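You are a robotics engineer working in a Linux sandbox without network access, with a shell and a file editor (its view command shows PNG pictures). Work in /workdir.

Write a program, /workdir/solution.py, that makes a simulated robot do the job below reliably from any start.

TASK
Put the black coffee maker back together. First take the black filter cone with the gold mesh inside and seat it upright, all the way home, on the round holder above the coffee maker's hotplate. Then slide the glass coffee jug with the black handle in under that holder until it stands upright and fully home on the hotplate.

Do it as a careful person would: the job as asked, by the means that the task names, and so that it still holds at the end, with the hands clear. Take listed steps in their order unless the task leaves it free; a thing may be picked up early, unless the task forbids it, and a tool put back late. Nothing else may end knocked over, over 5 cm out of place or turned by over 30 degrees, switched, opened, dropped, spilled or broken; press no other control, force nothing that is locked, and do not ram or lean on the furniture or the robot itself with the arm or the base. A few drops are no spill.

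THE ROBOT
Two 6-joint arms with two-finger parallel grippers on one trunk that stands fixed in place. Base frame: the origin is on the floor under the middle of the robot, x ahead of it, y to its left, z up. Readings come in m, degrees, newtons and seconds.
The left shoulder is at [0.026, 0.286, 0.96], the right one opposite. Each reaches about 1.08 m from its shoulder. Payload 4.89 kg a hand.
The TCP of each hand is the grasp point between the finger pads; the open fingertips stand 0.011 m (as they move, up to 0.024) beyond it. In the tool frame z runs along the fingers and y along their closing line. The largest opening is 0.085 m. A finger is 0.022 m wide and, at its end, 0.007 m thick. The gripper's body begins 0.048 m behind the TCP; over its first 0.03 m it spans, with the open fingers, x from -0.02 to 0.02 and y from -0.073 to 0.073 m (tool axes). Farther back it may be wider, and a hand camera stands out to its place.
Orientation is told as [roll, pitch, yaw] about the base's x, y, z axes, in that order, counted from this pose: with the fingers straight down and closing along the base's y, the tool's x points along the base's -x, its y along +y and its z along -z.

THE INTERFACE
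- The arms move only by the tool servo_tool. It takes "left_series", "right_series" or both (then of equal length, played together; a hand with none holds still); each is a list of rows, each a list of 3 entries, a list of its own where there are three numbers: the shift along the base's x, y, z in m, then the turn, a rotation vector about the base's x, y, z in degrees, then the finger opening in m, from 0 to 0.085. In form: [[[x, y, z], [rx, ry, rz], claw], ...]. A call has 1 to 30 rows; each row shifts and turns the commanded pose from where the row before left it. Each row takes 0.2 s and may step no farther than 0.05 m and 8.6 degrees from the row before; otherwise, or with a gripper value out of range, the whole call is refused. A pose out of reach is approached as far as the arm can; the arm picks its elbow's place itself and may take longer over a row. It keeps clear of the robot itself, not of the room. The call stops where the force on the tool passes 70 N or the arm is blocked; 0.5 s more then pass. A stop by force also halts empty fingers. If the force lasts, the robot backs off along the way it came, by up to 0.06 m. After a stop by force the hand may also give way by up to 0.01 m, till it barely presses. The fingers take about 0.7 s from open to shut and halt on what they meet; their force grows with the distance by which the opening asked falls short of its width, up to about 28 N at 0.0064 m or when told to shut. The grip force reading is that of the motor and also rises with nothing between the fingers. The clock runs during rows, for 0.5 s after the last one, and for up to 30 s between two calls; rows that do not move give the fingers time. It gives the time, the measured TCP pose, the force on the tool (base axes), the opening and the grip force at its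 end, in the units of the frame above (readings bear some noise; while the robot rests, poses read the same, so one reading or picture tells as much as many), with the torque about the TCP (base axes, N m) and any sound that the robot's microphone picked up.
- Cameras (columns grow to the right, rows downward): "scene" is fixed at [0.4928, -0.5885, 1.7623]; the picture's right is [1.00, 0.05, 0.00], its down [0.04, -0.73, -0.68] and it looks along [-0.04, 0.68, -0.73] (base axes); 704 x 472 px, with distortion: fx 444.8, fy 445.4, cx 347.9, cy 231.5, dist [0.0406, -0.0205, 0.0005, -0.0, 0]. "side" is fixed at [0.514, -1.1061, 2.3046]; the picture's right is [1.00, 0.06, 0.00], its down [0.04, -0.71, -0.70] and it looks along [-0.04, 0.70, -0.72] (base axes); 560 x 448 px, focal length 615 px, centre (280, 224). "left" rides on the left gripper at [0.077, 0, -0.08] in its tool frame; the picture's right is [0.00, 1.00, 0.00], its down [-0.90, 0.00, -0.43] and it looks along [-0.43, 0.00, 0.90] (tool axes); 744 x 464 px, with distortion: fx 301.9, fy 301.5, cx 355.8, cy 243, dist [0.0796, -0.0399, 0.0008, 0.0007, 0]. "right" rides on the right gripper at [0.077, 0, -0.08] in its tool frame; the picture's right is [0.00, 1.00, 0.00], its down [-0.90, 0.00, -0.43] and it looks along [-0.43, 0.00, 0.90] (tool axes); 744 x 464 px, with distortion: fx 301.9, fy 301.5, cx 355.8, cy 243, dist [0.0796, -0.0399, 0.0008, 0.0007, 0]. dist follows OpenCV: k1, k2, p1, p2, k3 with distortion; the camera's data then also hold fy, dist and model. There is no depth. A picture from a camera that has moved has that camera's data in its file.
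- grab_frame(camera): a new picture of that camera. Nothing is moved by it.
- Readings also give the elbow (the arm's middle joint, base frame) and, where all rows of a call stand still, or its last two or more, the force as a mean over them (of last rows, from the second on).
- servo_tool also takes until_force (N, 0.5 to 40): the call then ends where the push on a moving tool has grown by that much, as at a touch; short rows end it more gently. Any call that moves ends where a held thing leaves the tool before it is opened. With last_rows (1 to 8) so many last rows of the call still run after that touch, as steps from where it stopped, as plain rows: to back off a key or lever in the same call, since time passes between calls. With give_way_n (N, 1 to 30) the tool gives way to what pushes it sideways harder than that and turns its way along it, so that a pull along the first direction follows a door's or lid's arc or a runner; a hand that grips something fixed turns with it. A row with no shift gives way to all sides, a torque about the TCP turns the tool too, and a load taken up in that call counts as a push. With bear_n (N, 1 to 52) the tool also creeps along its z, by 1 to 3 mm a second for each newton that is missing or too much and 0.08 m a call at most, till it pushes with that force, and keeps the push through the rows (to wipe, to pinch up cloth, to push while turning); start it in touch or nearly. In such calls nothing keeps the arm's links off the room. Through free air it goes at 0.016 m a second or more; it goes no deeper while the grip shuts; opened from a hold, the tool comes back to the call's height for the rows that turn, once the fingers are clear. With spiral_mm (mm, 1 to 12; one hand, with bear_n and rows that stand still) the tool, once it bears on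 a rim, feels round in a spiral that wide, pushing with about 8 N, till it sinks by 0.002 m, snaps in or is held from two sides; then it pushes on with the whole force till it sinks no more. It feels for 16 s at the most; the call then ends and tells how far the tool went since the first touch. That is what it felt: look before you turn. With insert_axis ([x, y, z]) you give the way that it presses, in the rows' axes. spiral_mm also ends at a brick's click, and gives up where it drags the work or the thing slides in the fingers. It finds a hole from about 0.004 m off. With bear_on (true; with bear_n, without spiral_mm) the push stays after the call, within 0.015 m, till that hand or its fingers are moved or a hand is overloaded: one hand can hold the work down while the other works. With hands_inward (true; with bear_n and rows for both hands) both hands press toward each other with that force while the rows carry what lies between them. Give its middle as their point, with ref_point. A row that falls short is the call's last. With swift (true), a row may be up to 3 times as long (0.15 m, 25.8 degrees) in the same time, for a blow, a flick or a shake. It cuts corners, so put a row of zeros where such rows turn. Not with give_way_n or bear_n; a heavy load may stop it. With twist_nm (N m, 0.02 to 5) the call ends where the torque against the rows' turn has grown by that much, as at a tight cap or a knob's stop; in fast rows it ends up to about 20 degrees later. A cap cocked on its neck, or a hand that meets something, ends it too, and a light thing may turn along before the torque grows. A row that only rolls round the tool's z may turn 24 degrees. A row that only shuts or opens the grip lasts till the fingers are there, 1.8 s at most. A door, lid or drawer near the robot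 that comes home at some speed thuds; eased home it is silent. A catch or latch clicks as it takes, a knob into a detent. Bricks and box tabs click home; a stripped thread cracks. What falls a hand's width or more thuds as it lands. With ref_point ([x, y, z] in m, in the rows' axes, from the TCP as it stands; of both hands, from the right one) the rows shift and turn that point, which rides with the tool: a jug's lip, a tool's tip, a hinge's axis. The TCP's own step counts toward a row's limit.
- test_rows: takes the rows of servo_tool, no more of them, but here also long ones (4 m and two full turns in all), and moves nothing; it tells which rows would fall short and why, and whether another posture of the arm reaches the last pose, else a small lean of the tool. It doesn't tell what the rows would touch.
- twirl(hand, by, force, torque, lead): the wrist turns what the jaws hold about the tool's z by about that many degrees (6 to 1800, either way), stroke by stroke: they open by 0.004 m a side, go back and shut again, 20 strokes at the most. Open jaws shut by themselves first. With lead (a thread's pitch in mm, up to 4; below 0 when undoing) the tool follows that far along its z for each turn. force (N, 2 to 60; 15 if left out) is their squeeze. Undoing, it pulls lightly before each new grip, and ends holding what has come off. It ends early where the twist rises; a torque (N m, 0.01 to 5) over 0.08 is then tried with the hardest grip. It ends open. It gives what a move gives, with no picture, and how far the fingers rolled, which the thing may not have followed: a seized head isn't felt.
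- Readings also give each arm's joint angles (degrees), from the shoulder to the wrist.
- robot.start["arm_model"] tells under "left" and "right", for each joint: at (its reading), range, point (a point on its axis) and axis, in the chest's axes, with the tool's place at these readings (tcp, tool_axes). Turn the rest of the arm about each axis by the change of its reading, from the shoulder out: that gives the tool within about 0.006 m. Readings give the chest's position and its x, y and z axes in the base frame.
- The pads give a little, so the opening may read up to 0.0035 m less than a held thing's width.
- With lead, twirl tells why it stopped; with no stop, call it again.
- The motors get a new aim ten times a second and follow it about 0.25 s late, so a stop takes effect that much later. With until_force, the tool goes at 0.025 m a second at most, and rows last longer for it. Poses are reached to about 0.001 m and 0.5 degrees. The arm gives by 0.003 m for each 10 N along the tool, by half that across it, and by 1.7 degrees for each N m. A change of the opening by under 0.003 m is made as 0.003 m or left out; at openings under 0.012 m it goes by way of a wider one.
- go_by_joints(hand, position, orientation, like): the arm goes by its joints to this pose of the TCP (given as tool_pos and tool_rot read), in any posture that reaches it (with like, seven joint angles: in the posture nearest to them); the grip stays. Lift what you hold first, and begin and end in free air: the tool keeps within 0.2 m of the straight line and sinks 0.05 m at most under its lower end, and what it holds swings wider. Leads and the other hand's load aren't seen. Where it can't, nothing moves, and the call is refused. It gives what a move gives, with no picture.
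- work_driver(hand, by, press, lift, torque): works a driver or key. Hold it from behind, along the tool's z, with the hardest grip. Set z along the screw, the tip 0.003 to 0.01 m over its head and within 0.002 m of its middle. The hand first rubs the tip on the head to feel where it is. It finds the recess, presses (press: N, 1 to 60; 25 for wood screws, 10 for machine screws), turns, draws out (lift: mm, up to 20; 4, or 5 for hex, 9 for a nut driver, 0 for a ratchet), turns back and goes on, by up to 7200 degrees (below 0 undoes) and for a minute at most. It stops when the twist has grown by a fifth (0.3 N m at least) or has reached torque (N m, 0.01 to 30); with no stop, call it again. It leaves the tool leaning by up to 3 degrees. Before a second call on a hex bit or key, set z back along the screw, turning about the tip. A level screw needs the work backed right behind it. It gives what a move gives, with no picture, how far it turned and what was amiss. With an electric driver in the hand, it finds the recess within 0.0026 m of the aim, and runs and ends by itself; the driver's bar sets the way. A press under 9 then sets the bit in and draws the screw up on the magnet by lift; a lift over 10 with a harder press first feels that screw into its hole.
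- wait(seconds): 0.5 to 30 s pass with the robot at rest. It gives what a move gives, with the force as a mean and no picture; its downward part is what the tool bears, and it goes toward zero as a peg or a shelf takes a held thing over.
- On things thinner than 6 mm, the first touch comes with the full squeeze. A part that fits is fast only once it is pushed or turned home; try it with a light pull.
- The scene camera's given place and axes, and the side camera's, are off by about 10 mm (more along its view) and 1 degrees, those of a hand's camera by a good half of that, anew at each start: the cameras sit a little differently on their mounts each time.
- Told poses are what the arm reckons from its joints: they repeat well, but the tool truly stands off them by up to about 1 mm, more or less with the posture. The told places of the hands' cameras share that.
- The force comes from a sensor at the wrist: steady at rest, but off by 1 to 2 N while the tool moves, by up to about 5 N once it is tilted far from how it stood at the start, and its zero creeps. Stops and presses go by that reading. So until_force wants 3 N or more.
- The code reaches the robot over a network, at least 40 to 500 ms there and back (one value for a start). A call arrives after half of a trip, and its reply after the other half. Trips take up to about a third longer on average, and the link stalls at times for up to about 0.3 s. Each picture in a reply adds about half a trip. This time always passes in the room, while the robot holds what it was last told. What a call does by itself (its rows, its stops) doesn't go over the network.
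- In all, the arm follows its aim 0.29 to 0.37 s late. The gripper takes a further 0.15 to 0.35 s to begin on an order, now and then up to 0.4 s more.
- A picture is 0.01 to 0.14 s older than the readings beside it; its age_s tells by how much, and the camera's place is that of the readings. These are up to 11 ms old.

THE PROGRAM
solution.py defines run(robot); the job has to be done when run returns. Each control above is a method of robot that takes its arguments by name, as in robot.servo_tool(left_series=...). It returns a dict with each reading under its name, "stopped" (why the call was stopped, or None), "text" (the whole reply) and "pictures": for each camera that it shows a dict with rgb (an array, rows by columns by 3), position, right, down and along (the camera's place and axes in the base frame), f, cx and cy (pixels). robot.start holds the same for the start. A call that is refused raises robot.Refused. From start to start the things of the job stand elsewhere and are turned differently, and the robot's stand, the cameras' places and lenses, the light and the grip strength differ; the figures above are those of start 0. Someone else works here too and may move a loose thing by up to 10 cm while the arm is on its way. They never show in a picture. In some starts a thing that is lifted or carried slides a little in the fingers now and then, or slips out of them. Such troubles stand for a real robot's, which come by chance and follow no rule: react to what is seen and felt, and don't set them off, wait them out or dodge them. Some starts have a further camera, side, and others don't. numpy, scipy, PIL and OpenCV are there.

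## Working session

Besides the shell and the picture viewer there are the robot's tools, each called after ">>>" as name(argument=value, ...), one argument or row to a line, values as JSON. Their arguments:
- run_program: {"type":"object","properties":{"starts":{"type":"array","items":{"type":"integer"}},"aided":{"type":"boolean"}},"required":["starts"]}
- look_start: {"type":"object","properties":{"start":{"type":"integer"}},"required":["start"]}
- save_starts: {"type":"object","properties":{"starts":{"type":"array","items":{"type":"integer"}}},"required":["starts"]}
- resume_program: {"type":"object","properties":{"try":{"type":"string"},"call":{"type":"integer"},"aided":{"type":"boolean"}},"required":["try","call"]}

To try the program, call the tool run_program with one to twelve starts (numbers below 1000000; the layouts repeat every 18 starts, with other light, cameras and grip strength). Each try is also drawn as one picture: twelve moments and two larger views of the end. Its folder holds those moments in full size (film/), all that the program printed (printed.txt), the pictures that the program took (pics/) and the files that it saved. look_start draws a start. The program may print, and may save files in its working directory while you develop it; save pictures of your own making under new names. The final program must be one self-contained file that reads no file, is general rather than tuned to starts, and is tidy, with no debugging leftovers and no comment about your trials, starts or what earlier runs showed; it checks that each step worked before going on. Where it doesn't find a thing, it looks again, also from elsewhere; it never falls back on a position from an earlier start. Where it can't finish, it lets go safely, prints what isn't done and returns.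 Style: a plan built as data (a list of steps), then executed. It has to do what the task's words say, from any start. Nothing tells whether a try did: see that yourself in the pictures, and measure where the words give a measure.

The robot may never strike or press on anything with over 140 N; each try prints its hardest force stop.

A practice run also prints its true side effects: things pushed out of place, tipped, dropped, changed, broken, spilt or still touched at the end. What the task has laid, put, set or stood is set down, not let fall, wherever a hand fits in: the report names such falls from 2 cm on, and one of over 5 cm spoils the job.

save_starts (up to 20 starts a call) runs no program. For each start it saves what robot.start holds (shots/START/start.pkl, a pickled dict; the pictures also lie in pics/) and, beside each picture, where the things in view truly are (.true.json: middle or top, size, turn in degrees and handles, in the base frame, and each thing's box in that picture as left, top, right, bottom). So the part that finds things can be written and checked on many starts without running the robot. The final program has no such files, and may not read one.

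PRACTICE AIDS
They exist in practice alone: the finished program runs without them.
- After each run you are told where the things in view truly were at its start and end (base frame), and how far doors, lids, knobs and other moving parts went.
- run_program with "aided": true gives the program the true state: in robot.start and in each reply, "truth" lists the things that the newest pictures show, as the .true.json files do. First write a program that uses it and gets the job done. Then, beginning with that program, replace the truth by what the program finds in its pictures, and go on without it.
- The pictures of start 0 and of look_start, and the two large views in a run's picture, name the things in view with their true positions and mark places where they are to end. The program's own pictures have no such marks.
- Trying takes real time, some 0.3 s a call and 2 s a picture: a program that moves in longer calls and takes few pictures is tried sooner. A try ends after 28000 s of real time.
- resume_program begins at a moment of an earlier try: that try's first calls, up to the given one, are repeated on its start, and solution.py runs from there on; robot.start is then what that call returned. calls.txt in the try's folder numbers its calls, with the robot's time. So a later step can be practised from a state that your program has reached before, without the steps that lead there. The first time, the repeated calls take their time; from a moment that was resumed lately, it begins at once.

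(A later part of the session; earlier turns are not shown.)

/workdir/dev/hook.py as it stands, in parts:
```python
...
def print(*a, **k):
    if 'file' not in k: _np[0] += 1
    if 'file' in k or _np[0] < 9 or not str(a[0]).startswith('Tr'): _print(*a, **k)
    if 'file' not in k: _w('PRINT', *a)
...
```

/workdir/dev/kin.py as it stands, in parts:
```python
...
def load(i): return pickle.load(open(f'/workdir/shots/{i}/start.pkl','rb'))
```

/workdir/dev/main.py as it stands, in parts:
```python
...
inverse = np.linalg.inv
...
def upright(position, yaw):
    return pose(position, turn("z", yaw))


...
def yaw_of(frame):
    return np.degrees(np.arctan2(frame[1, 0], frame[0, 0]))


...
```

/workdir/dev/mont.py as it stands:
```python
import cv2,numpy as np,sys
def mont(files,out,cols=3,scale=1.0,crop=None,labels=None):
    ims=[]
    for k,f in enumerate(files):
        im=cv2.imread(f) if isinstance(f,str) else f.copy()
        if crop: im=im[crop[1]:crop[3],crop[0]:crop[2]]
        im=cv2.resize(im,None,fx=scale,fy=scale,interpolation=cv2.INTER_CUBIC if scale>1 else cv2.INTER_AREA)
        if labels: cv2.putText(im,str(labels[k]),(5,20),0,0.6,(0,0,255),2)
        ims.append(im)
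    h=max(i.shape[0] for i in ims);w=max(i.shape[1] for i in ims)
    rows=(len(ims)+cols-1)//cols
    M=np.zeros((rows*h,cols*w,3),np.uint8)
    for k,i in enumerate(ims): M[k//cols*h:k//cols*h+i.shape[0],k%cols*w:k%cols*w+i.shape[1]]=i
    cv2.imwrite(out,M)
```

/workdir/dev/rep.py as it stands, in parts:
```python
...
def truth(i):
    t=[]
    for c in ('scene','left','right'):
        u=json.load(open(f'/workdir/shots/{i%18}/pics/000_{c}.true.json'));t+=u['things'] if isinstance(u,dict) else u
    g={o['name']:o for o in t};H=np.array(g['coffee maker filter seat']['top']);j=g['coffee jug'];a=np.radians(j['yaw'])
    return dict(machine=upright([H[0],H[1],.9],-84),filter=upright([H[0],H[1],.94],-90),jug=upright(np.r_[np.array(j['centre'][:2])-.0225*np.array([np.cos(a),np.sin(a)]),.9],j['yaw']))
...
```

>>> run_program(
  starts=[32,33,34,35,36,37],
)

```text
start 32: the program ran to its end; ended at 215 s after 133 calls; force stops 0; side effects: none; picture: runs/021_start32/film.png
truly, at the start (base frame, m): permanent mesh coffee filter middle [0.548, 0.202, 0.988], turned -90.0 degrees; coffee maker filter seat top [0.548, 0.22, 1.098], turned -84.0 degrees; coffee jug middle [0.518, -0.081, 0.962], turned 79.0 degrees; coffee maker hotplate top [0.548, 0.22, 0.94], turned -84.0 degrees; coffee maker water tank middle [0.531, 0.379, 1.133], turned -84.0 degrees; microwave timer dial middle [0.633, -0.104, 1.529], turned to 0.0 degrees (shut 0.0, open 300.0); coffee maker middle [0.54, 0.295, 1.077], turned -84.0 degrees; coffee maker switch middle [0.468, 0.177, 0.921], slid to -0.0 (shut 0.0, open 0.003); microwave door middle [0.661, 0.131, 1.576], turned to 0.0 degrees (shut 0.0, open 100.0); coffee maker plug middle [0.71, 0.488, 1.1],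 turned 0.0 degrees
truly, at the end (base frame, m): permanent mesh coffee filter middle [0.547, 0.202, 1.146], turned -93.0 degrees; coffee maker filter seat top [0.548, 0.22, 1.098], turned -84.0 degrees; coffee jug middle [0.547, 0.197, 1.002], turned -93.0 degrees; coffee maker hotplate top [0.548, 0.22, 0.94], turned -84.0 degrees; coffee maker switch middle [0.468, 0.177, 0.921], slid to -0.0 (shut 0.0, open 0.003); kitchen roll middle [0.8, -0.075, 1.021], turned -90.0 degrees; coffee maker water tank middle [0.531, 0.379, 1.133], turned -84.0 degrees; kitchen roll holder middle [0.8, -0.075, 1.062], turned -90.0 degrees; toaster cancel button middle [0.768, 0.086, 0.936], slid to -0.0 (shut 0.0, open 0.002); coffee maker middle [0.54, 0.295, 1.077], turned -84.0 degrees; toaster lever middle [0.824, 0.153, 1.023], slid to -0.0 (shut 0.0, open 0.072); microwave timer dial middle [0.633, -0.104, 1.529], turned to 0.0 degrees (shut 0.0, open 300.0); toaster browning dial middle [0.823, 0.062, 0.936], turned to 100.0 degrees (shut 0.0, open 250.0); kitchen roll middle [0.87, -0.19, 1.012], turned -90.0 degrees; cutlery drawer middle [0.606, -0.11, 0.777], slid to 0.0 (shut 0.0, open 0.408); toaster middle [0.834, 0.181, 0.99], turned -20.0 degrees
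truly, parts that move: microwave timer dial turns from 0 (shut) to 300 (open) degrees: 0 at the start, 0 to 0 on the way, 0 at the end; coffee maker switch slides from 0 (shut) to 3 (open) mm: -0 at the start, -0 to -0 on the way, -0 at the end; microwave door turns from 0 (shut) to 100 (open) degrees: 0 at the start, 0 to 0 on the way, 0 at the end; toaster lever slides from 0 (shut) to 72 (open) mm: -0 at the start, -0 to -0 on the way, -0 at the end; toaster browning dial turns from 0 (shut) to 250 (open) degrees: 100 at the start, 100 to 100 on the way, 100 at the end; cutlery drawer slides from 0 (shut) to 408 (open) mm: 0 at the start, 0 to 0 on the way, 0 at the end; toaster cancel button slides from 0 (shut) to 2 (open) mm: -0 at the start, -0 to -0 on the way, -0 at the end; oven temperature knob turns from 0 (shut) to 250 (open) degrees: 0 at the start, 0 to 0 on the way, 0 at the end
Trouble: the jug is no longer where it was seen
Done: the filter is seated on its holder and the jug stands home on the hotplate.

start 33: the program ran to its end; ended at 208 s after 129 calls; force stops 0; side effects: none; picture: runs/021_start33/film.png
truly, at the start (base frame, m): permanent mesh coffee filter middle [0.598, 0.152, 0.988], turned -90.0 degrees; coffee maker filter seat top [0.598, 0.17, 1.098], turned -84.0 degrees; coffee jug middle [0.635, -0.222, 0.962], turned -169.0 degrees; coffee maker water tank middle [0.581, 0.329, 1.133], turned -84.0 degrees; coffee maker middle [0.59, 0.245, 1.077], turned -84.0 degrees; microwave timer dial middle [0.683, -0.154, 1.529], turned to 0.0 degrees (shut 0.0, open 300.0); hood light button middle [0.616, -0.39, 1.476], slid to -0.0 (shut 0.0, open 0.003); coffee maker switch middle [0.518, 0.127,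 0.921], slid to -0.0 (shut 0.0, open 0.003); coffee maker plug middle [0.76, 0.438, 1.1], turned 0.0 degrees
truly, at the end (base frame, m): permanent mesh coffee filter middle [0.597, 0.153, 1.146], turned -93.0 degrees; coffee maker filter seat top [0.598, 0.17, 1.098], turned -84.0 degrees; coffee jug middle [0.596, 0.147, 1.002], turned -93.0 degrees; coffee maker hotplate top [0.598, 0.17, 0.94], turned -84.0 degrees; coffee maker switch middle [0.518, 0.127, 0.921], slid to -0.0 (shut 0.0, open 0.003); kitchen roll middle [0.85, -0.125, 1.021], turned -90.0 degrees; coffee maker water tank middle [0.581, 0.329, 1.133], turned -84.0 degrees; kitchen roll holder middle [0.85, -0.125, 1.062], turned -90.0 degrees; toaster cancel button middle [0.818, 0.036, 0.936], slid to -0.0 (shut 0.0, open 0.002); coffee maker middle [0.59, 0.245, 1.077], turned -84.0 degrees; toaster lever middle [0.874, 0.103, 1.023], slid to -0.0 (shut 0.0, open 0.072); microwave timer dial middle [0.683, -0.154, 1.529], turned to 0.0 degrees (shut 0.0, open 300.0); toaster browning dial middle [0.873, 0.012, 0.936], turned to 100.0 degrees (shut 0.0, open 250.0); kitchen roll middle [0.92, -0.24, 1.012], turned -90.0 degrees; cutlery drawer middle [0.656, -0.16, 0.777], slid to 0.0 (shut 0.0, open 0.408); toaster middle [0.884, 0.131, 0.99], turned -20.0 degrees
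truly, parts that move: microwave timer dial turns from 0 (shut) to 300 (open) degrees: 0 at the start, 0 to 0 on the way, 0 at the end; hood light button slides from 0 (shut) to 3 (open) mm: -0 at the start, -0 to -0 on the way, -0 at the end; coffee maker switch slides from 0 (shut) to 3 (open) mm: -0 at the start, -0 to -0 on the way, -0 at the end; toaster cancel button slides from 0 (shut) to 2 (open) mm: -0 at the start, -0 to -0 on the way, -0 at the end; toaster lever slides from 0 (shut) to 72 (open) mm: -0 at the start, -0 to -0 on the way, -0 at the end; toaster browning dial turns from 0 (shut) to 250 (open) degrees: 100 at the start, 100 to 100 on the way, 100 at the end; cutlery drawer slides from 0 (shut) to 408 (open) mm: 0 at the start, 0 to 0 on the way, 0 at the end; oven temperature knob turns from 0 (shut) to 250 (open) degrees: 0 at the start, 0 to 0 on the way, 0 at the end
Done: the filter is seated on its holder and the jug stands home on the hotplate.

start 34: the program ran to its end; ended at 242 s after 126 calls; force stops 0; side effects: none; picture: runs/021_start34/film.png
truly, at the start (base frame, m): permanent mesh coffee filter middle [0.648, 0.152, 0.988], turned -90.0 degrees; coffee maker filter seat top [0.648, 0.17, 1.098], turned -84.0 degrees; coffee jug middle [0.579, -0.067, 0.962], turned 49.0 degrees; coffee maker water tank middle [0.631, 0.329, 1.133], turned -84.0 degrees; microwave timer dial middle [0.733, -0.154, 1.529], turned to 0.0 degrees (shut 0.0, open 300.0)
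truly, at the end (base frame, m): permanent mesh coffee filter middle [0.647, 0.153, 1.146], turned -94.0 degrees; coffee maker filter seat top [0.648, 0.17, 1.098], turned -84.0 degrees; coffee jug middle [0.647, 0.146, 1.002], turned -93.0 degrees; coffee maker hotplate top [0.648, 0.17, 0.94], turned -84.0 degrees; coffee maker switch middle [0.568, 0.127, 0.921], slid to -0.0 (shut 0.0, open 0.003); kitchen roll middle [0.9, -0.125, 1.021], turned -90.0 degrees; coffee maker water tank middle [0.631, 0.329, 1.133], turned -84.0 degrees; kitchen roll holder middle [0.9, -0.125, 1.062], turned -90.0 degrees; toaster cancel button middle [0.868, 0.036, 0.936], slid to -0.0 (shut 0.0, open 0.002); coffee maker middle [0.64, 0.245, 1.077], turned -84.0 degrees; toaster lever middle [0.924, 0.102, 1.023], slid to -0.0 (shut 0.0, open 0.072); microwave timer dial middle [0.733, -0.154, 1.529], turned to 0.0 degrees (shut 0.0, open 300.0); toaster browning dial middle [0.923, 0.012, 0.936], turned to 100.0 degrees (shut 0.0, open 250.0); kitchen roll middle [0.97, -0.24, 1.012], turned -90.0 degrees; cutlery drawer middle [0.706, -0.16, 0.777], slid to 0.0 (shut 0.0, open 0.408); toaster middle [0.934, 0.131, 0.99], turned -20.0 degrees
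truly, parts that move: microwave timer dial turns from 0 (shut) to 300 (open) degrees: 0 at the start, 0 to 0 on the way, 0 at the end; coffee maker switch slides from 0 (shut) to 3 (open) mm: -0 at the start, -0 to -0 on the way, -0 at the end; hood light button slides from 0 (shut) to 3 (open) mm: -0 at the start, -0 to -0 on the way, -0 at the end; toaster cancel button slides from 0 (shut) to 2 (open) mm: -0 at the start, -0 to -0 on the way, -0 at the end; toaster lever slides from 0 (shut) to 72 (open) mm: -0 at the start, -0 to -0 on the way, -0 at the end; toaster browning dial turns from 0 (shut) to 250 (open) degrees: 100 at the start, 100 to 100 on the way, 100 at the end; cutlery drawer slides from 0 (shut) to 408 (open) mm: 0 at the start, 0 to 0 on the way, 0 at the end; utensil drawer slides from 0 (shut) to 408 (open) mm: 0 at the start, 0 to 0 on the way, 0 at the end
Done: the filter is seated on its holder and the jug stands home on the hotplate.

start 35: the program ran to its end; ended at 358 s after 189 calls; force stops 0; side effects: none; picture: runs/021_start35/film.png
truly, at the start (base frame, m): permanent mesh coffee filter middle [0.598, 0.152, 0.988], turned -90.0 degrees; coffee maker filter seat top [0.598, 0.17, 1.098], turned -84.0 degrees; coffee jug middle [0.514, -0.166, 0.962], turned -122.0 degrees; coffee maker water tank middle [0.581, 0.329, 1.133], turned -84.0 degrees; microwave timer dial middle [0.683, -0.154, 1.529], turned to 0.0 degrees (shut 0.0, open 300.0); hood light button middle [0.616, -0.39, 1.476], slid to -0.0 (shut 0.0, open 0.003); microwave door middle [0.711, 0.081, 1.576], turned to 0.0 degrees (shut 0.0, open 100.0); coffee maker switch middle [0.518, 0.127, 0.921], slid to -0.0 (shut 0.0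, open 0.003)
truly, at the end (base frame, m): permanent mesh coffee filter middle [0.598, 0.153, 1.146], turned -93.0 degrees; coffee maker filter seat top [0.598, 0.17, 1.098], turned -84.0 degrees; coffee jug middle [0.597, 0.147, 1.002], turned -94.0 degrees; coffee maker hotplate top [0.598, 0.17, 0.94], turned -84.0 degrees; coffee maker switch middle [0.518, 0.127, 0.921], slid to -0.0 (shut 0.0, open 0.003); kitchen roll middle [0.85, -0.125, 1.021], turned -90.0 degrees; coffee maker water tank middle [0.581, 0.329, 1.133], turned -84.0 degrees; kitchen roll holder middle [0.85, -0.125, 1.062], turned -90.0 degrees; toaster cancel button middle [0.818, 0.036, 0.936], slid to -0.0 (shut 0.0, open 0.002); coffee maker middle [0.59, 0.245, 1.077], turned -84.0 degrees; toaster lever middle [0.874, 0.103, 1.023], slid to -0.0 (shut 0.0, open 0.072); microwave timer dial middle [0.683, -0.154, 1.529], turned to 0.0 degrees (shut 0.0, open 300.0); toaster browning dial middle [0.873, 0.012, 0.936], turned to 100.0 degrees (shut 0.0, open 250.0); kitchen roll middle [0.92, -0.24, 1.012], turned -90.0 degrees; cutlery drawer middle [0.656, -0.16, 0.777], slid to 0.0 (shut 0.0, open 0.408); toaster middle [0.884, 0.131, 0.99], turned -20.0 degrees
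truly, parts that move: microwave timer dial turns from 0 (shut) to 300 (open) degrees: 0 at the start, 0 to 0 on the way, 0 at the end; hood light button slides from 0 (shut) to 3 (open) mm: -0 at the start, -0 to -0 on the way, -0 at the end; microwave door turns from 0 (shut) to 100 (open) degrees: 0 at the start, 0 to 0 on the way, 0 at the end; coffee maker switch slides from 0 (shut) to 3 (open) mm: -0 at the start, -0 to -0 on the way, -0 at the end; toaster lever slides from 0 (shut) to 72 (open) mm: -0 at the start, -0 to -0 on the way, -0 at the end; toaster browning dial turns from 0 (shut) to 250 (open) degrees: 100 at the start, 100 to 100 on the way, 100 at the end; cutlery drawer slides from 0 (shut) to 408 (open) mm: 0 at the start, 0 to 0 on the way, 0 at the end; toaster cancel button slides from 0 (shut) to 2 (open) mm: -0 at the start, -0 to -0 on the way, -0 at the end
Trouble: the jug is no longer where it was seen
Trouble: the jug has slid in the fingers
Trouble: the jug has slid in the fingers
Done: the filter is seated on its holder and the jug stands home on the hotplate.

start 36: the program ran to its end; ended at 217 s after 139 calls; force stops 0; side effects: none; picture: runs/021_start36/film.png
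truly, at the start (base frame, m): permanent mesh coffee filter middle [0.548, 0.152, 0.988], turned -90.0 degrees; coffee maker filter seat top [0.548, 0.17, 1.098], turned -84.0 degrees; coffee jug middle [0.567, -0.215, 0.962], turned 104.0 degrees; coffee maker hotplate top [0.548, 0.17, 0.94], turned -84.0 degrees; coffee maker water tank middle [0.531, 0.33, 1.133], turned -84.0 degrees; microwave timer dial middle [0.633, -0.153, 1.529], turned to 0.0 degrees (shut 0.0, open 300.0); hood light button middle [0.566, -0.39, 1.476], slid to -0.0 (shut 0.0, open 0.003); microwave power dial middle [0.633, -0.153, 1.634], turned to 180.0 degrees (shut 0.0, open 180.0); microwave door middle [0.661, 0.081, 1.576], turned to 0.0 degrees (shut 0.0, open 100.0); coffee maker middle [0.54, 0.245, 1.077], turned -84.0 degrees; coffee maker switch middle [0.468, 0.127, 0.921], slid to -0.0 (shut 0.0, open 0.003)
truly, at the end (base frame, m): permanent mesh coffee filter middle [0.547, 0.153, 1.146], turned -92.0 degrees; coffee maker filter seat top [0.548, 0.17, 1.098], turned -84.0 degrees; coffee jug middle [0.546, 0.148, 1.002], turned -93.0 degrees; coffee maker hotplate top [0.548, 0.17, 0.94], turned -84.0 degrees; coffee maker switch middle [0.468, 0.127, 0.921], slid to -0.0 (shut 0.0, open 0.003); kitchen roll middle [0.8, -0.125, 1.021], turned -90.0 degrees; coffee maker water tank middle [0.531, 0.33, 1.133], turned -84.0 degrees; kitchen roll holder middle [0.8, -0.125, 1.062], turned -90.0 degrees; toaster cancel button middle [0.768, 0.036, 0.936], slid to -0.0 (shut 0.0, open 0.002); coffee maker middle [0.54, 0.245, 1.077], turned -84.0 degrees; toaster lever middle [0.824, 0.103, 1.023], slid to -0.0 (shut 0.0, open 0.072); microwave timer dial middle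 [0.633, -0.153, 1.529], turned to 0.0 degrees (shut 0.0, open 300.0); toaster browning dial middle [0.823, 0.012, 0.936], turned to 100.0 degrees (shut 0.0, open 250.0); kitchen roll middle [0.87, -0.24, 1.012], turned -90.0 degrees; cutlery drawer middle [0.606, -0.16, 0.777], slid to 0.0 (shut 0.0, open 0.408); toaster middle [0.834, 0.131, 0.99], turned -20.0 degrees
truly, parts that move: microwave timer dial turns from 0 (shut) to 300 (open) degrees: 0 at the start, 0 to 0 on the way, 0 at the end; hood light button slides from 0 (shut) to 3 (open) mm: -0 at the start, -0 to -0 on the way, -0 at the end; microwave power dial turns from 0 (shut) to 180 (open) degrees: 180 at the start, 180 to 180 on the way, 180 at the end; microwave door turns from 0 (shut) to 100 (open) degrees: 0 at the start, 0 to 0 on the way, 0 at the end; coffee maker switch slides from 0 (shut) to 3 (open) mm: -0 at the start, -0 to -0 on the way, -0 at the end; toaster cancel button slides from 0 (shut) to 2 (open) mm: -0 at the start, -0 to -0 on the way, -0 at the end; toaster lever slides from 0 (shut) to 72 (open) mm: -0 at the start, -0 to -0 on the way, -0 at the end; toaster browning dial turns from 0 (shut) to 250 (open) degrees: 100 at the start, 100 to 100 on the way, 100 at the end
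Trouble: the jug is no longer where it was seen
Done: the filter is seated on its holder and the jug stands home on the hotplate.

start 37: the program ran to its end; ended at 214 s after 133 calls; force stops 0; side effects: none; picture: runs/021_start37/film.png
truly, at the start (base frame, m): permanent mesh coffee filter middle [0.598, 0.152, 0.988], turned -90.0 degrees; coffee maker filter seat top [0.598, 0.17, 1.098], turned -84.0 degrees; coffee jug middle [0.605, -0.039, 0.962], turned 89.0 degrees; coffee maker water tank middle [0.581, 0.329, 1.133], turned -84.0 degrees; microwave timer dial middle [0.683, -0.154, 1.529], turned to 0.0 degrees (shut 0.0, open 300.0); coffee maker switch middle [0.518, 0.127, 0.921], slid to -0.0 (shut 0.0, open 0.003); coffee maker middle [0.59, 0.245, 1.077], turned -84.0 degrees
truly, at the end (base frame, m): permanent mesh coffee filter middle [0.597, 0.152, 1.146], turned -94.0 degrees; coffee maker filter seat top [0.598, 0.17, 1.098], turned -84.0 degrees; coffee jug middle [0.598, 0.147, 1.002], turned -93.0 degrees; coffee maker hotplate top [0.598, 0.17, 0.94], turned -84.0 degrees; coffee maker switch middle [0.518, 0.127, 0.921], slid to -0.0 (shut 0.0, open 0.003); kitchen roll middle [0.85, -0.125, 1.021], turned -90.0 degrees; coffee maker water tank middle [0.581, 0.329, 1.133], turned -84.0 degrees; kitchen roll holder middle [0.85, -0.125, 1.062], turned -90.0 degrees; toaster cancel button middle [0.818, 0.036, 0.936], slid to -0.0 (shut 0.0, open 0.002); coffee maker middle [0.59, 0.245, 1.077], turned -84.0 degrees; toaster lever middle [0.874, 0.103, 1.023], slid to -0.0 (shut 0.0, open 0.072); microwave timer dial middle [0.683, -0.154, 1.529], turned to 0.0 degrees (shut 0.0, open 300.0);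 toaster browning dial middle [0.873, 0.012, 0.936], turned to 100.0 degrees (shut 0.0, open 250.0); kitchen roll middle [0.92, -0.24, 1.012], turned -90.0 degrees; cutlery drawer middle [0.656, -0.16, 0.777], slid to 0.0 (shut 0.0, open 0.408); toaster middle [0.884, 0.131, 0.99], turned -20.0 degrees
truly, parts that move: microwave timer dial turns from 0 (shut) to 300 (open) degrees: 0 at the start, 0 to 0 on the way, 0 at the end; coffee maker switch slides from 0 (shut) to 3 (open) mm: -0 at the start, -0 to -0 on the way, -0 at the end; hood light button slides from 0 (shut) to 3 (open) mm: -0 at the start, -0 to -0 on the way, -0 at the end; toaster cancel button slides from 0 (shut) to 2 (open) mm: -0 at the start, -0 to -0 on the way, -0 at the end; toaster lever slides from 0 (shut) to 72 (open) mm: -0 at the start, -0 to -0 on the way, -0 at the end; toaster browning dial turns from 0 (shut) to 250 (open) degrees: 100 at the start, 100 to 100 on the way, 100 at the end; cutlery drawer slides from 0 (shut) to 408 (open) mm: 0 at the start, 0 to 0 on the way, 0 at the end; socket switch turns from -7 (shut) to 7 (open) degrees: -7 at the start, -7 to -7 on the way, -7 at the end
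Trouble: the jug is no longer where it was seen
Done: the filter is seated on its holder and the jug stands home on the hotplate.
```

```bash
cd /workdir/dev && cat > t12.py <<'EOF'
from rep import *
import os
seen=set()
for d in sorted(glob.glob('/workdir/runs/*/looks.pkl')):
    n=d.split('/')[-2]
    if n<'006':continue
    L=pickle.load(open(d,'rb'))
    for k,l in enumerate(L[:45]):
        if l.get('held') or 'after' not in l or 'machine' not in l['after'] or (k and L[k-1].get('held')):continue
        lane=l['after']['machine']@upright((0,0,0),-9)
        for t in ('jug','filter'):
            if t in l['before'] and t in l['after']:
                a,b=(inverse(lane)@l[w][t] for w in ('before','after'))
                if np.linalg.norm(a[:3,3]-b[:3,3])>.015 and (n[4:],t) not in seen:
                    seen.add((n[4:],t));print(n,k,t,a[:3,3].round(3),round(yaw_of(a)),'->',(b[:3,3]-a[:3,3]).round(3),round(yaw_of(b)))
print([(*(inverse(truth(i)['machine']@upright((0,0,0),-9))@truth(i)['jug'])[:2,3].round(2).tolist(),round(yaw_of(truth(i)['jug'])+93)) for i in range(18)])
EOF
python t12.py
```

```text
006_start4 5 jug [ 0.2   0.01 -0.  ] 15 -> [ 0.007 -0.068  0.   ] 20
007_start19 5 jug [0.23 0.02 0.  ] -177 -> [ 0.044 -0.089 -0.   ] -173
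007_start23 5 jug [ 0.345 -0.01   0.   ] -153 -> [ 0.05   0.055 -0.   ] -155
012_start20 19 filter [-0.   -0.    0.04] 3 -> [-0.028  0.01  -0.   ] 3
012_start25 5 jug [0.36  0.099 0.   ] 19 -> [-0.09   0.013 -0.   ] 25
012_start31 34 jug [0.    0.001 0.04 ] 0 -> [-0.029  0.011  0.   ] 1
013_start20 6 jug [0.33  0.107 0.   ] -168 -> [-0.087 -0.04  -0.   ] -167
013_start22 15 filter [0.   0.   0.04] 3 -> [-0.037 -0.012  0.   ] 3
019_start12 5 jug [ 0.23  -0.044  0.   ] -66 -> [ 0.09   0.026 -0.   ] -63
019_start5 5 jug [ 0.344 -0.009 -0.   ] -153 -> [ 0.052 -0.005  0.   ] -152
020_start14 4 jug [ 0.325 -0.016  0.   ] 172 -> [ 0.062  0.045 -0.   ] 167
[(0.4, 0.05, 197), (0.23, 0.02, 182), (0.33, 0.1, 192), (0.36, 0.05, 187), (0.2, 0.01, 18), (0.35, -0.01, 207), (0.26, 0.02, 177), (0.36, 0.1, 19), (0.39, -0.01, 174), (0.2, 0.04, -26), (0.24, -0.01, -73), (0.24, -0.03, 264), (0.23, -0.05, -66), (0.35, -0.01, 21), (0.32, -0.02, 172), (0.38, 0.08, -76), (0.26, -0.07, 142), (0.32, -0.06, -29)]
```

```bash
cd /workdir; cmp dev/main.py solution.py && echo same; sed -n 1,330p solution.py
```

```text
same
"""Puts the coffee maker back together: the filter cone onto its holder, then the jug onto the hotplate.

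The right hand does the work while the left one watches from the front. Things are found by fitting
their outlines to the pictures of both hand cameras, which are first calibrated on their own fingers
and on the coffee maker. Poses are 4 x 4 matrices in the base frame; lengths are in m, angles in degrees.
"""
from collections import Counter, namedtuple

import cv2
import numpy as np
from scipy.spatial.transform import Rotation

inverse = np.linalg.inv
HANDS = ("left", "right")
UP = np.array([0.0, 0.0, 1.0])
OPEN = 0.085

COUNTER_Z = 0.9
HOTPLATE = 0.04    # heights above the counter
HOLDER = 0.198


class Trouble(Exception):
    """A step went wrong in a way that another attempt may mend."""


# ---------------------------------------------------------------- geometry

def turn(axis, angle):
    return Rotation.from_euler(axis, angle, degrees=True).as_matrix()


def pose(position=(0, 0, 0), rotation=np.eye(3)):
    result = np.eye(4)
    result[:3, :3], result[:3, 3] = rotation, position
    return result


def upright(position, yaw):
    return pose(position, turn("z", yaw))


def aim(azimuth, tilt):
    """Tool axes with the camera on the azimuth's side and the fingers leaning that way from straight down."""
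    return turn("z", azimuth) @ turn("y", -tilt) @ np.diag([1.0, -1.0, -1.0])


def twist(six):
    return pose(six[:3], Rotation.from_rotvec(six[3:]).as_matrix())


def untwist(frame):
    return np.r_[frame[:3, 3], Rotation.from_matrix(frame[:3, :3]).as_rotvec()]


def apply(frame, points):
    return np.asarray(points) @ frame[:3, :3].T + frame[:3, 3]


def yaw_of(frame):
    return np.degrees(np.arctan2(frame[1, 0], frame[0, 0]))


def tilt_of(frame):
    return np.degrees(np.arccos(np.clip(frame[2, 2], -1, 1)))


def is_upright(frame):
    return tilt_of(frame) < 1


def near(one, other, distance, angle):
    gap = untwist(inverse(one) @ other)
    return np.linalg.norm(gap[:3]) <= distance and np.degrees(np.linalg.norm(gap[3:])) <= angle


def span(half, step):
    return step * np.arange(-round(half / step), round(half / step) + 1)


def grid(*axes):
    return np.stack(np.meshgrid(*axes, indexing="ij"), axis=-1).reshape(-1, len(axes))


# ---------------------------------------------------------------- shapes of the things

class Shape:
    """A dark thing as convex parts: those round about its z axis, other outlined ones, and ones that only hide."""

    def __init__(self, turned=(), outlined=(), hiding=(), gold_rim=np.zeros((0, 3))):
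        parts = [*turned, *outlined, *hiding]
        self.turned, self.outlined = len(turned), len(turned) + len(outlined)
        self.bounds = np.cumsum([0] + [len(part) for part in parts])
        self.points = np.vstack(parts + [gold_rim])
        self.rim = np.arange(self.bounds[-1], len(self.points))


def circle(radius, height, count=24, x=0.0):
    angle = np.linspace(0, 2 * np.pi, count, endpoint=False)
    return np.c_[x + radius * np.cos(angle), radius * np.sin(angle), np.full(count, height)]


def rounded(corners, radius):
    ball = np.vstack([circle(radius * np.cos(a), radius * np.sin(a), 12) for a in np.radians(span(90, 30))])
    return np.vstack([corner + ball for corner in np.array(corners)])


def hoop(*section):
    """The convex pieces of a ring whose section has these corners, each as (radius, height)."""
    rims = np.stack([circle(radius, height) for radius, height in section], axis=1)
    return [np.vstack([rims[k - 1], rims[k]]) for k in range(len(rims))]


def gripper(opening):
    shut = max(OPEN - opening, 0)
    tip = 0.0104 + 0.013 * (1 - (1 - shut / OPEN) ** 2)
    inner, outer = 0.0421 - shut / 2, 0.0487 - shut / 2
    pads = [np.vstack([grid((-0.0107, 0.0107), (inner, outer), (tip - 0.0369, tip - 0.0029)),
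                       grid((-0.0078, 0.0078), (inner, outer), [tip])])]
    links = [np.vstack([grid((-0.008, 0.008), (outer, outer + 0.004), [tip - 0.006]),
                        grid((-0.014, 0.014), (outer, outer + 0.012), [tip - 0.04])]),
             np.vstack([grid((-0.019, 0.019), (inner + 0.002, outer + 0.025), [tip - 0.042]),
                        grid((-0.019, 0.019), (0, 0.07), [-0.09])])]
    pads, links = (parts + [part * (1, -1, 1) for part in parts] for parts in (pads, links))
    body = [np.vstack([circle(0.04, -0.07), circle(0.04, -0.28)]), grid((-0.058, 0), (-0.015, 0.015), (-0.085, -0.125))]
    return Shape(outlined=pads, hiding=links + body)


FLARE = 19.2          # between the filter's wall and its axis

# Each frame lies on the thing's round axis at its foot; x points along the handle, or out of the machine's open side.
JUG_HANDLE = [(0.05, 0, 0.1158), (0.0871, 0, 0.1123), (0.0952, 0, 0.1022), (0.0978, 0, 0.0382)]
SHAPES = {
    "machine": Shape(turned=hoop(*grid((0.0199, 0.0617), (HOLDER - 0.0097, HOLDER))),
                     outlined=[rounded(grid((-0.2162, 0.0665), (-0.0627, 0.0619), (0.0199, 0.0224)), 0.0175)],
                     hiding=[np.vstack([circle(0.052, height, x=-0.16) for height in (HOTPLATE, 0.17)]),
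                             grid((-0.085, 0), (0.045, 0.075), (0.186, HOLDER)),
                             grid((-0.22, 0.06), (-0.078, -0.07), (-0.01, 0.01))]),
    "filter": Shape(turned=[np.vstack([circle(0.0306, 0), circle(0.0638, 0.0953)])],
                    outlined=[grid((0.05, 0.0988), (-0.0058, 0.0058), (0.0761, 0.0853))],
                    gold_rim=circle(0.0621, 0.0953)),
    "jug": Shape(turned=hoop((0.0475, 0.1083), (0.048, 0.1083), (0.0453, 0.1235), (0.0458, 0.1235)),
                 outlined=[rounded(ends, 0.0066) for ends in zip(JUG_HANDLE, JUG_HANDLE[1:])]),
}


# ---------------------------------------------------------------- seeing

NEAREST_DEPTH = 0.004
DIRECTIONS = 16
EDGE_SPREAD = 3.0   # px
CHANCE = 0.35       # share of an outline that may meet edges by chance
CLEAR = 15          # outline points by which one pose must beat another to be believed

# How far a fit may shift along and turn about each of a body's own axes (m, radians).
MOUNTED = (0.006, 0.006, 0.006, 0.01, 0.01, 0.01)
STANDING = (0.02, 0.02, 1e-6, 1e-6, 1e-6, 0.1)
SETTLED = (0.002, 0.002, 1e-6, 1e-6, 1e-6, 0.01)
LOOSE = (0.005, 0.005, 0.005, 0.1, 0.1, 0.05)
GRIPPED = (0.01, 0.002, 0.01, 0.02, 0.2, 0.02)


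def camera_pose(picture):
    u, _, vt = np.linalg.svd(np.c_[picture["right"], picture["down"], picture["along"]])
    return pose(picture["position"], u @ vt)


class View:
    """One picture of a hand camera, straightened, with the camera's nominal pose and both grippers as they stood."""

    def __init__(self, hand, picture, nominal, grippers):
        self.hand, self.nominal, self.grippers = hand, nominal, grippers
        focal = np.array([picture["f"], picture.get("fy", picture["f"])])
        self.focal, self.centre = 1.04 * focal, np.array([picture["cx"], picture["cy"]])
        lens, ideal = (np.vstack([np.c_[np.diag(f), self.centre], UP]) for f in (focal, self.focal))
        rgb = np.asarray(picture["rgb"], np.float32)
        self.size = np.array(rgb.shape[1::-1])
        distortion = np.array(picture.get("dist", np.zeros(5)), float)
        maps = cv2.initUndistortRectifyMap(lens, distortion, None, ideal, rgb.shape[1::-1], cv2.CV_32FC1)
        rgb = cv2.remap(rgb, *maps, cv2.INTER_CUBIC, borderMode=cv2.BORDER_REPLICATE)
        rgb = cv2.GaussianBlur(np.maximum(rgb, 0), (0, 0), 0.7)
        self.grey = rgb.mean(axis=2)
        self.not_gold = rgb[..., 2] - rgb[..., :2].min(axis=2)
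        self.maps = None

    def pixels(self, local):
        return local[..., :2] / np.maximum(local[..., 2:], NEAREST_DEPTH) * self.focal + self.centre

    def inside(self, at):
        return np.all((at >= 5) & (at < self.size - 5), axis=-1)

    def index(self, at):
        at = np.round(np.clip(at, 0, self.size - 1)).astype(int)
        return at[..., 1], at[..., 0]

    def edge_near(self, at, normals, gold):
        """How clear an edge (0..1) that faces along each normal lies within three pixels."""
        if self.maps is None:
            level = cv2.erode(self.grey, np.ones((3, 3), np.uint8)) + 15
            disc = cv2.getStructuringElement(cv2.MORPH_ELLIPSE, (7, 7))
            maps = []
            for image, scale in ((self.grey, 1.0), (self.not_gold, 0.6)):
                dx, dy = (cv2.Sobel(image, cv2.CV_32F, *order) / 4 for order in ((1, 0), (0, 1)))
                size = np.hypot(dx, dy)
                clear = (255 * np.clip((size / (scale * level) - 0.1) / 0.3, 0, 1)).astype(np.uint8)
                for angle in np.linspace(0, 2 * np.pi, DIRECTIONS, endpoint=False):
                    facing = dx * float(np.cos(angle)) + dy * float(np.sin(angle)) > 0.93 * size
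                    maps.append(cv2.dilate(clear * facing, disc))
            self.maps = np.array(maps)
        facing = np.round(np.arctan2(normals[:, 1], normals[:, 0]) * DIRECTIONS / (2 * np.pi)).astype(int)
        return self.maps[(facing % DIRECTIONS + DIRECTIONS * gold, *self.index(at))] / 255

    def match(self, at, normals, gold, reach):
        """For each outline point: how far along its normal the picture has its edge, and how clear that is."""
        steps = span(reach + 1.5, 0.5)
        x, y = (at[:, None] + steps[:, None] * normals[:, None]).transpose(2, 0, 1).astype(np.float32)
        grey, tint = (cv2.remap(image, x, y, cv2.INTER_LINEAR, borderMode=cv2.BORDER_REPLICATE)
                      for image in (self.grey, self.not_gold))
        profile = np.where(gold[:, None], tint, grey)
        rise = profile[:, 4:] - profile[:, :-4]
        clear = rise / (np.where(gold[:, None], 0.6, 1) * (grey[:, :-4] + 15))
        peak = (rise[:, 1:-1] >= rise[:, :-2]) & (rise[:, 1:-1] > rise[:, 2:])
        offsets = steps[3:-3]
        merit = peak * np.clip(clear[:, 1:-1], 0, 0.5) * np.exp(-(offsets / reach) ** 2)
        rows, best = np.arange(len(at)), merit.argmax(axis=1)
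        before, top, after = (rise[rows, best + k] for k in range(3))
        offset = offsets[best] + 0.25 * (before - after) / np.minimum(before - 2 * top + after, -1e-6)
        weight = np.clip((clear[rows, best + 1] - 0.1) / 0.25, 0, 1) * (merit[rows, best] > 0)
        return np.where(weight > 0, offset, 0), weight


def silhouettes(view, shape, frame, count=None):
    """(depth, corner numbers, corner pixels) of each part of a shape whose frame is given in the camera's axes."""
    local = apply(frame, shape.points)
    at = np.clip(view.pixels(local), -2e4, 2e4).astype(np.float32)
    hulls = [low + cv2.convexHull(at[low:high], returnPoints=False).ravel()
             for low, high in list(zip(shape.bounds, shape.bounds[1:]))[:count]]
    return [(float(local[hull, 2].mean()), hull, at[hull]) for hull in hulls]


def paint(depth, parts):
    for distance, _, corners in sorted(parts, key=lambda part: -part[0]):
        if distance > 0:
            cv2.fillConvexPoly(depth, np.round(corners * 16).astype(np.int32), distance, shift=4)
    return depth


def outline(view, shape, frame, others, turned_only=False):
    """Points of a shape, three pixels apart, where the picture should show an edge, and their outward normals.

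    Edges in front of or behind other dark parts are left out; the gold rim counts wherever nothing hides it.
    """
    parts = silhouettes(view, shape, frame, shape.turned if turned_only else None)
    dark = paint(others.copy(), parts)
    loops = [hull for _, hull, _ in parts[:shape.outlined]]
    if len(shape.rim) and inverse(frame)[2, 3] > shape.points[shape.rim[0], 2] + 0.015:
        loops.append(shape.rim[::-1])
    first, second = np.concatenate(loops), np.concatenate([np.roll(loop, -1) for loop in loops])
    local = apply(frame, shape.points)
    along = view.pixels(local[second]) - view.pixels(local[first])
    length = np.linalg.norm(along, axis=1) * (np.minimum(local[first, 2], local[second, 2]) > 0.03)
    ends = np.cumsum(length)
    marks = np.arange(1.5, ends[-1], 3.0)
    k = np.searchsorted(ends, marks)
    share = ((ends[k] - marks) / length[k])[:, None]
    points = shape.points[first[k]] * share + shape.points[second[k]] * (1 - share)
    normals, gold = np.c_[along[k, 1], -along[k, 0]] / length[k, None], first[k] >= shape.bounds[-1]
    local = apply(frame, points)
    at = view.pixels(local)
    keep = view.inside(at)
    for outward, cover in ((1.8, dark), (3.5, dark), (-3.5, others)):
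        beside = view.index(at + outward * normals)
        keep &= np.where(gold, others[beside] > local[:, 2], np.isinf(cover[beside]))
    return points[keep], normals[keep], gold[keep]


class Scene:
    """Where the things stand and how the hand cameras sit on their mounts, as found in the pictures."""

    def __init__(self):
        self.poses = {}
        self.mounts = {hand: np.eye(4) for hand in HANDS}

    def to_camera(self, view):
        return inverse(view.nominal @ self.mounts[view.hand])

    def bodies(self, view):
        """Shape and frame, in the camera's axes, of the grippers (by hand) and of the things found (by name)."""
        known = {**view.grippers, **{name: (SHAPES[name], frame) for name, frame in self.poses.items()}}
        return {name: (shape, self.to_camera(view) @ frame) for name, (shape, frame) in known.items()}

    def others(self, view, name):
        """Depth picture of all bodies but one."""
        parts = [part for other, body in self.bodies(view).items() if other != name for part in silhouettes(view, *body)]
        return paint(np.full(view.grey.shape, np.inf, np.float32), parts)

    def measure(self, view, name, reach):
        """Edge misfits of one body in one view, their weights, and how they change with its pose and the mount."""
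        shape, frame = self.bodies(view)[name]
        points, normals, gold = outline(view, shape, frame, self.others(view, name))
        if not len(points):
            return np.zeros(0), np.zeros(0), np.zeros((0, 6)), np.zeros((0, 6))
        local = apply(frame, points)
        misfit, weight = view.match(view.pixels(local), normals, gold, reach)
        across = normals * view.focal / local[:, 2:]
        slope = np.c_[across, -(across * local[:, :2]).sum(axis=1) / local[:, 2]]
        in_body = slope @ frame[:3, :3]
        return misfit, weight, np.c_[in_body, np.cross(points, in_body)], np.c_[-slope, np.cross(slope, local)]

    def fit(self, views, freedom):
        """Adjusts things (by name) and mounts (by hand) to the edges, each within its given freedom."""
        names = list(freedom)
        store = {name: self.mounts if name in HANDS else self.poses for name in names}
        before = {name: inverse(store[name][name]) for name in names}
        stiffness = np.concatenate([freedom[name] for name in names]) ** -2.0
        for reach in (8, 6, 4, 3, 2.5, 2.5):
            matrix = np.diag(stiffness)
            pull = -stiffness * np.concatenate([untwist(before[name] @ store[name][name]) for name in names])
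            for view, name in ((view, name) for view in views for name in names if name in (view.hand, *SHAPES)):
                misfit, weight, by_pose, by_mount = self.measure(view, name, reach)
                slopes = np.hstack([by_mount if other == view.hand else by_pose * (other == name) for other in names])
                weight = weight / (1 + (2.5 * misfit / reach) ** 2) / EDGE_SPREAD ** 2
                matrix += slopes.T @ (slopes * weight[:, None])
                pull += slopes.T @ (weight * misfit)
            for name, step in zip(names, np.linalg.solve(matrix, pull).reshape(-1, 6)):
                store[name][name] = store[name][name] @ twist(step)

    def agreement(self, views, name):
        """How many outline points should show, and how many of them lie on an edge."""
        misfit, weight = (np.concatenate(part) for part in zip(*(self.measure(view, name, 2.5)[:2] for view in views)))
```

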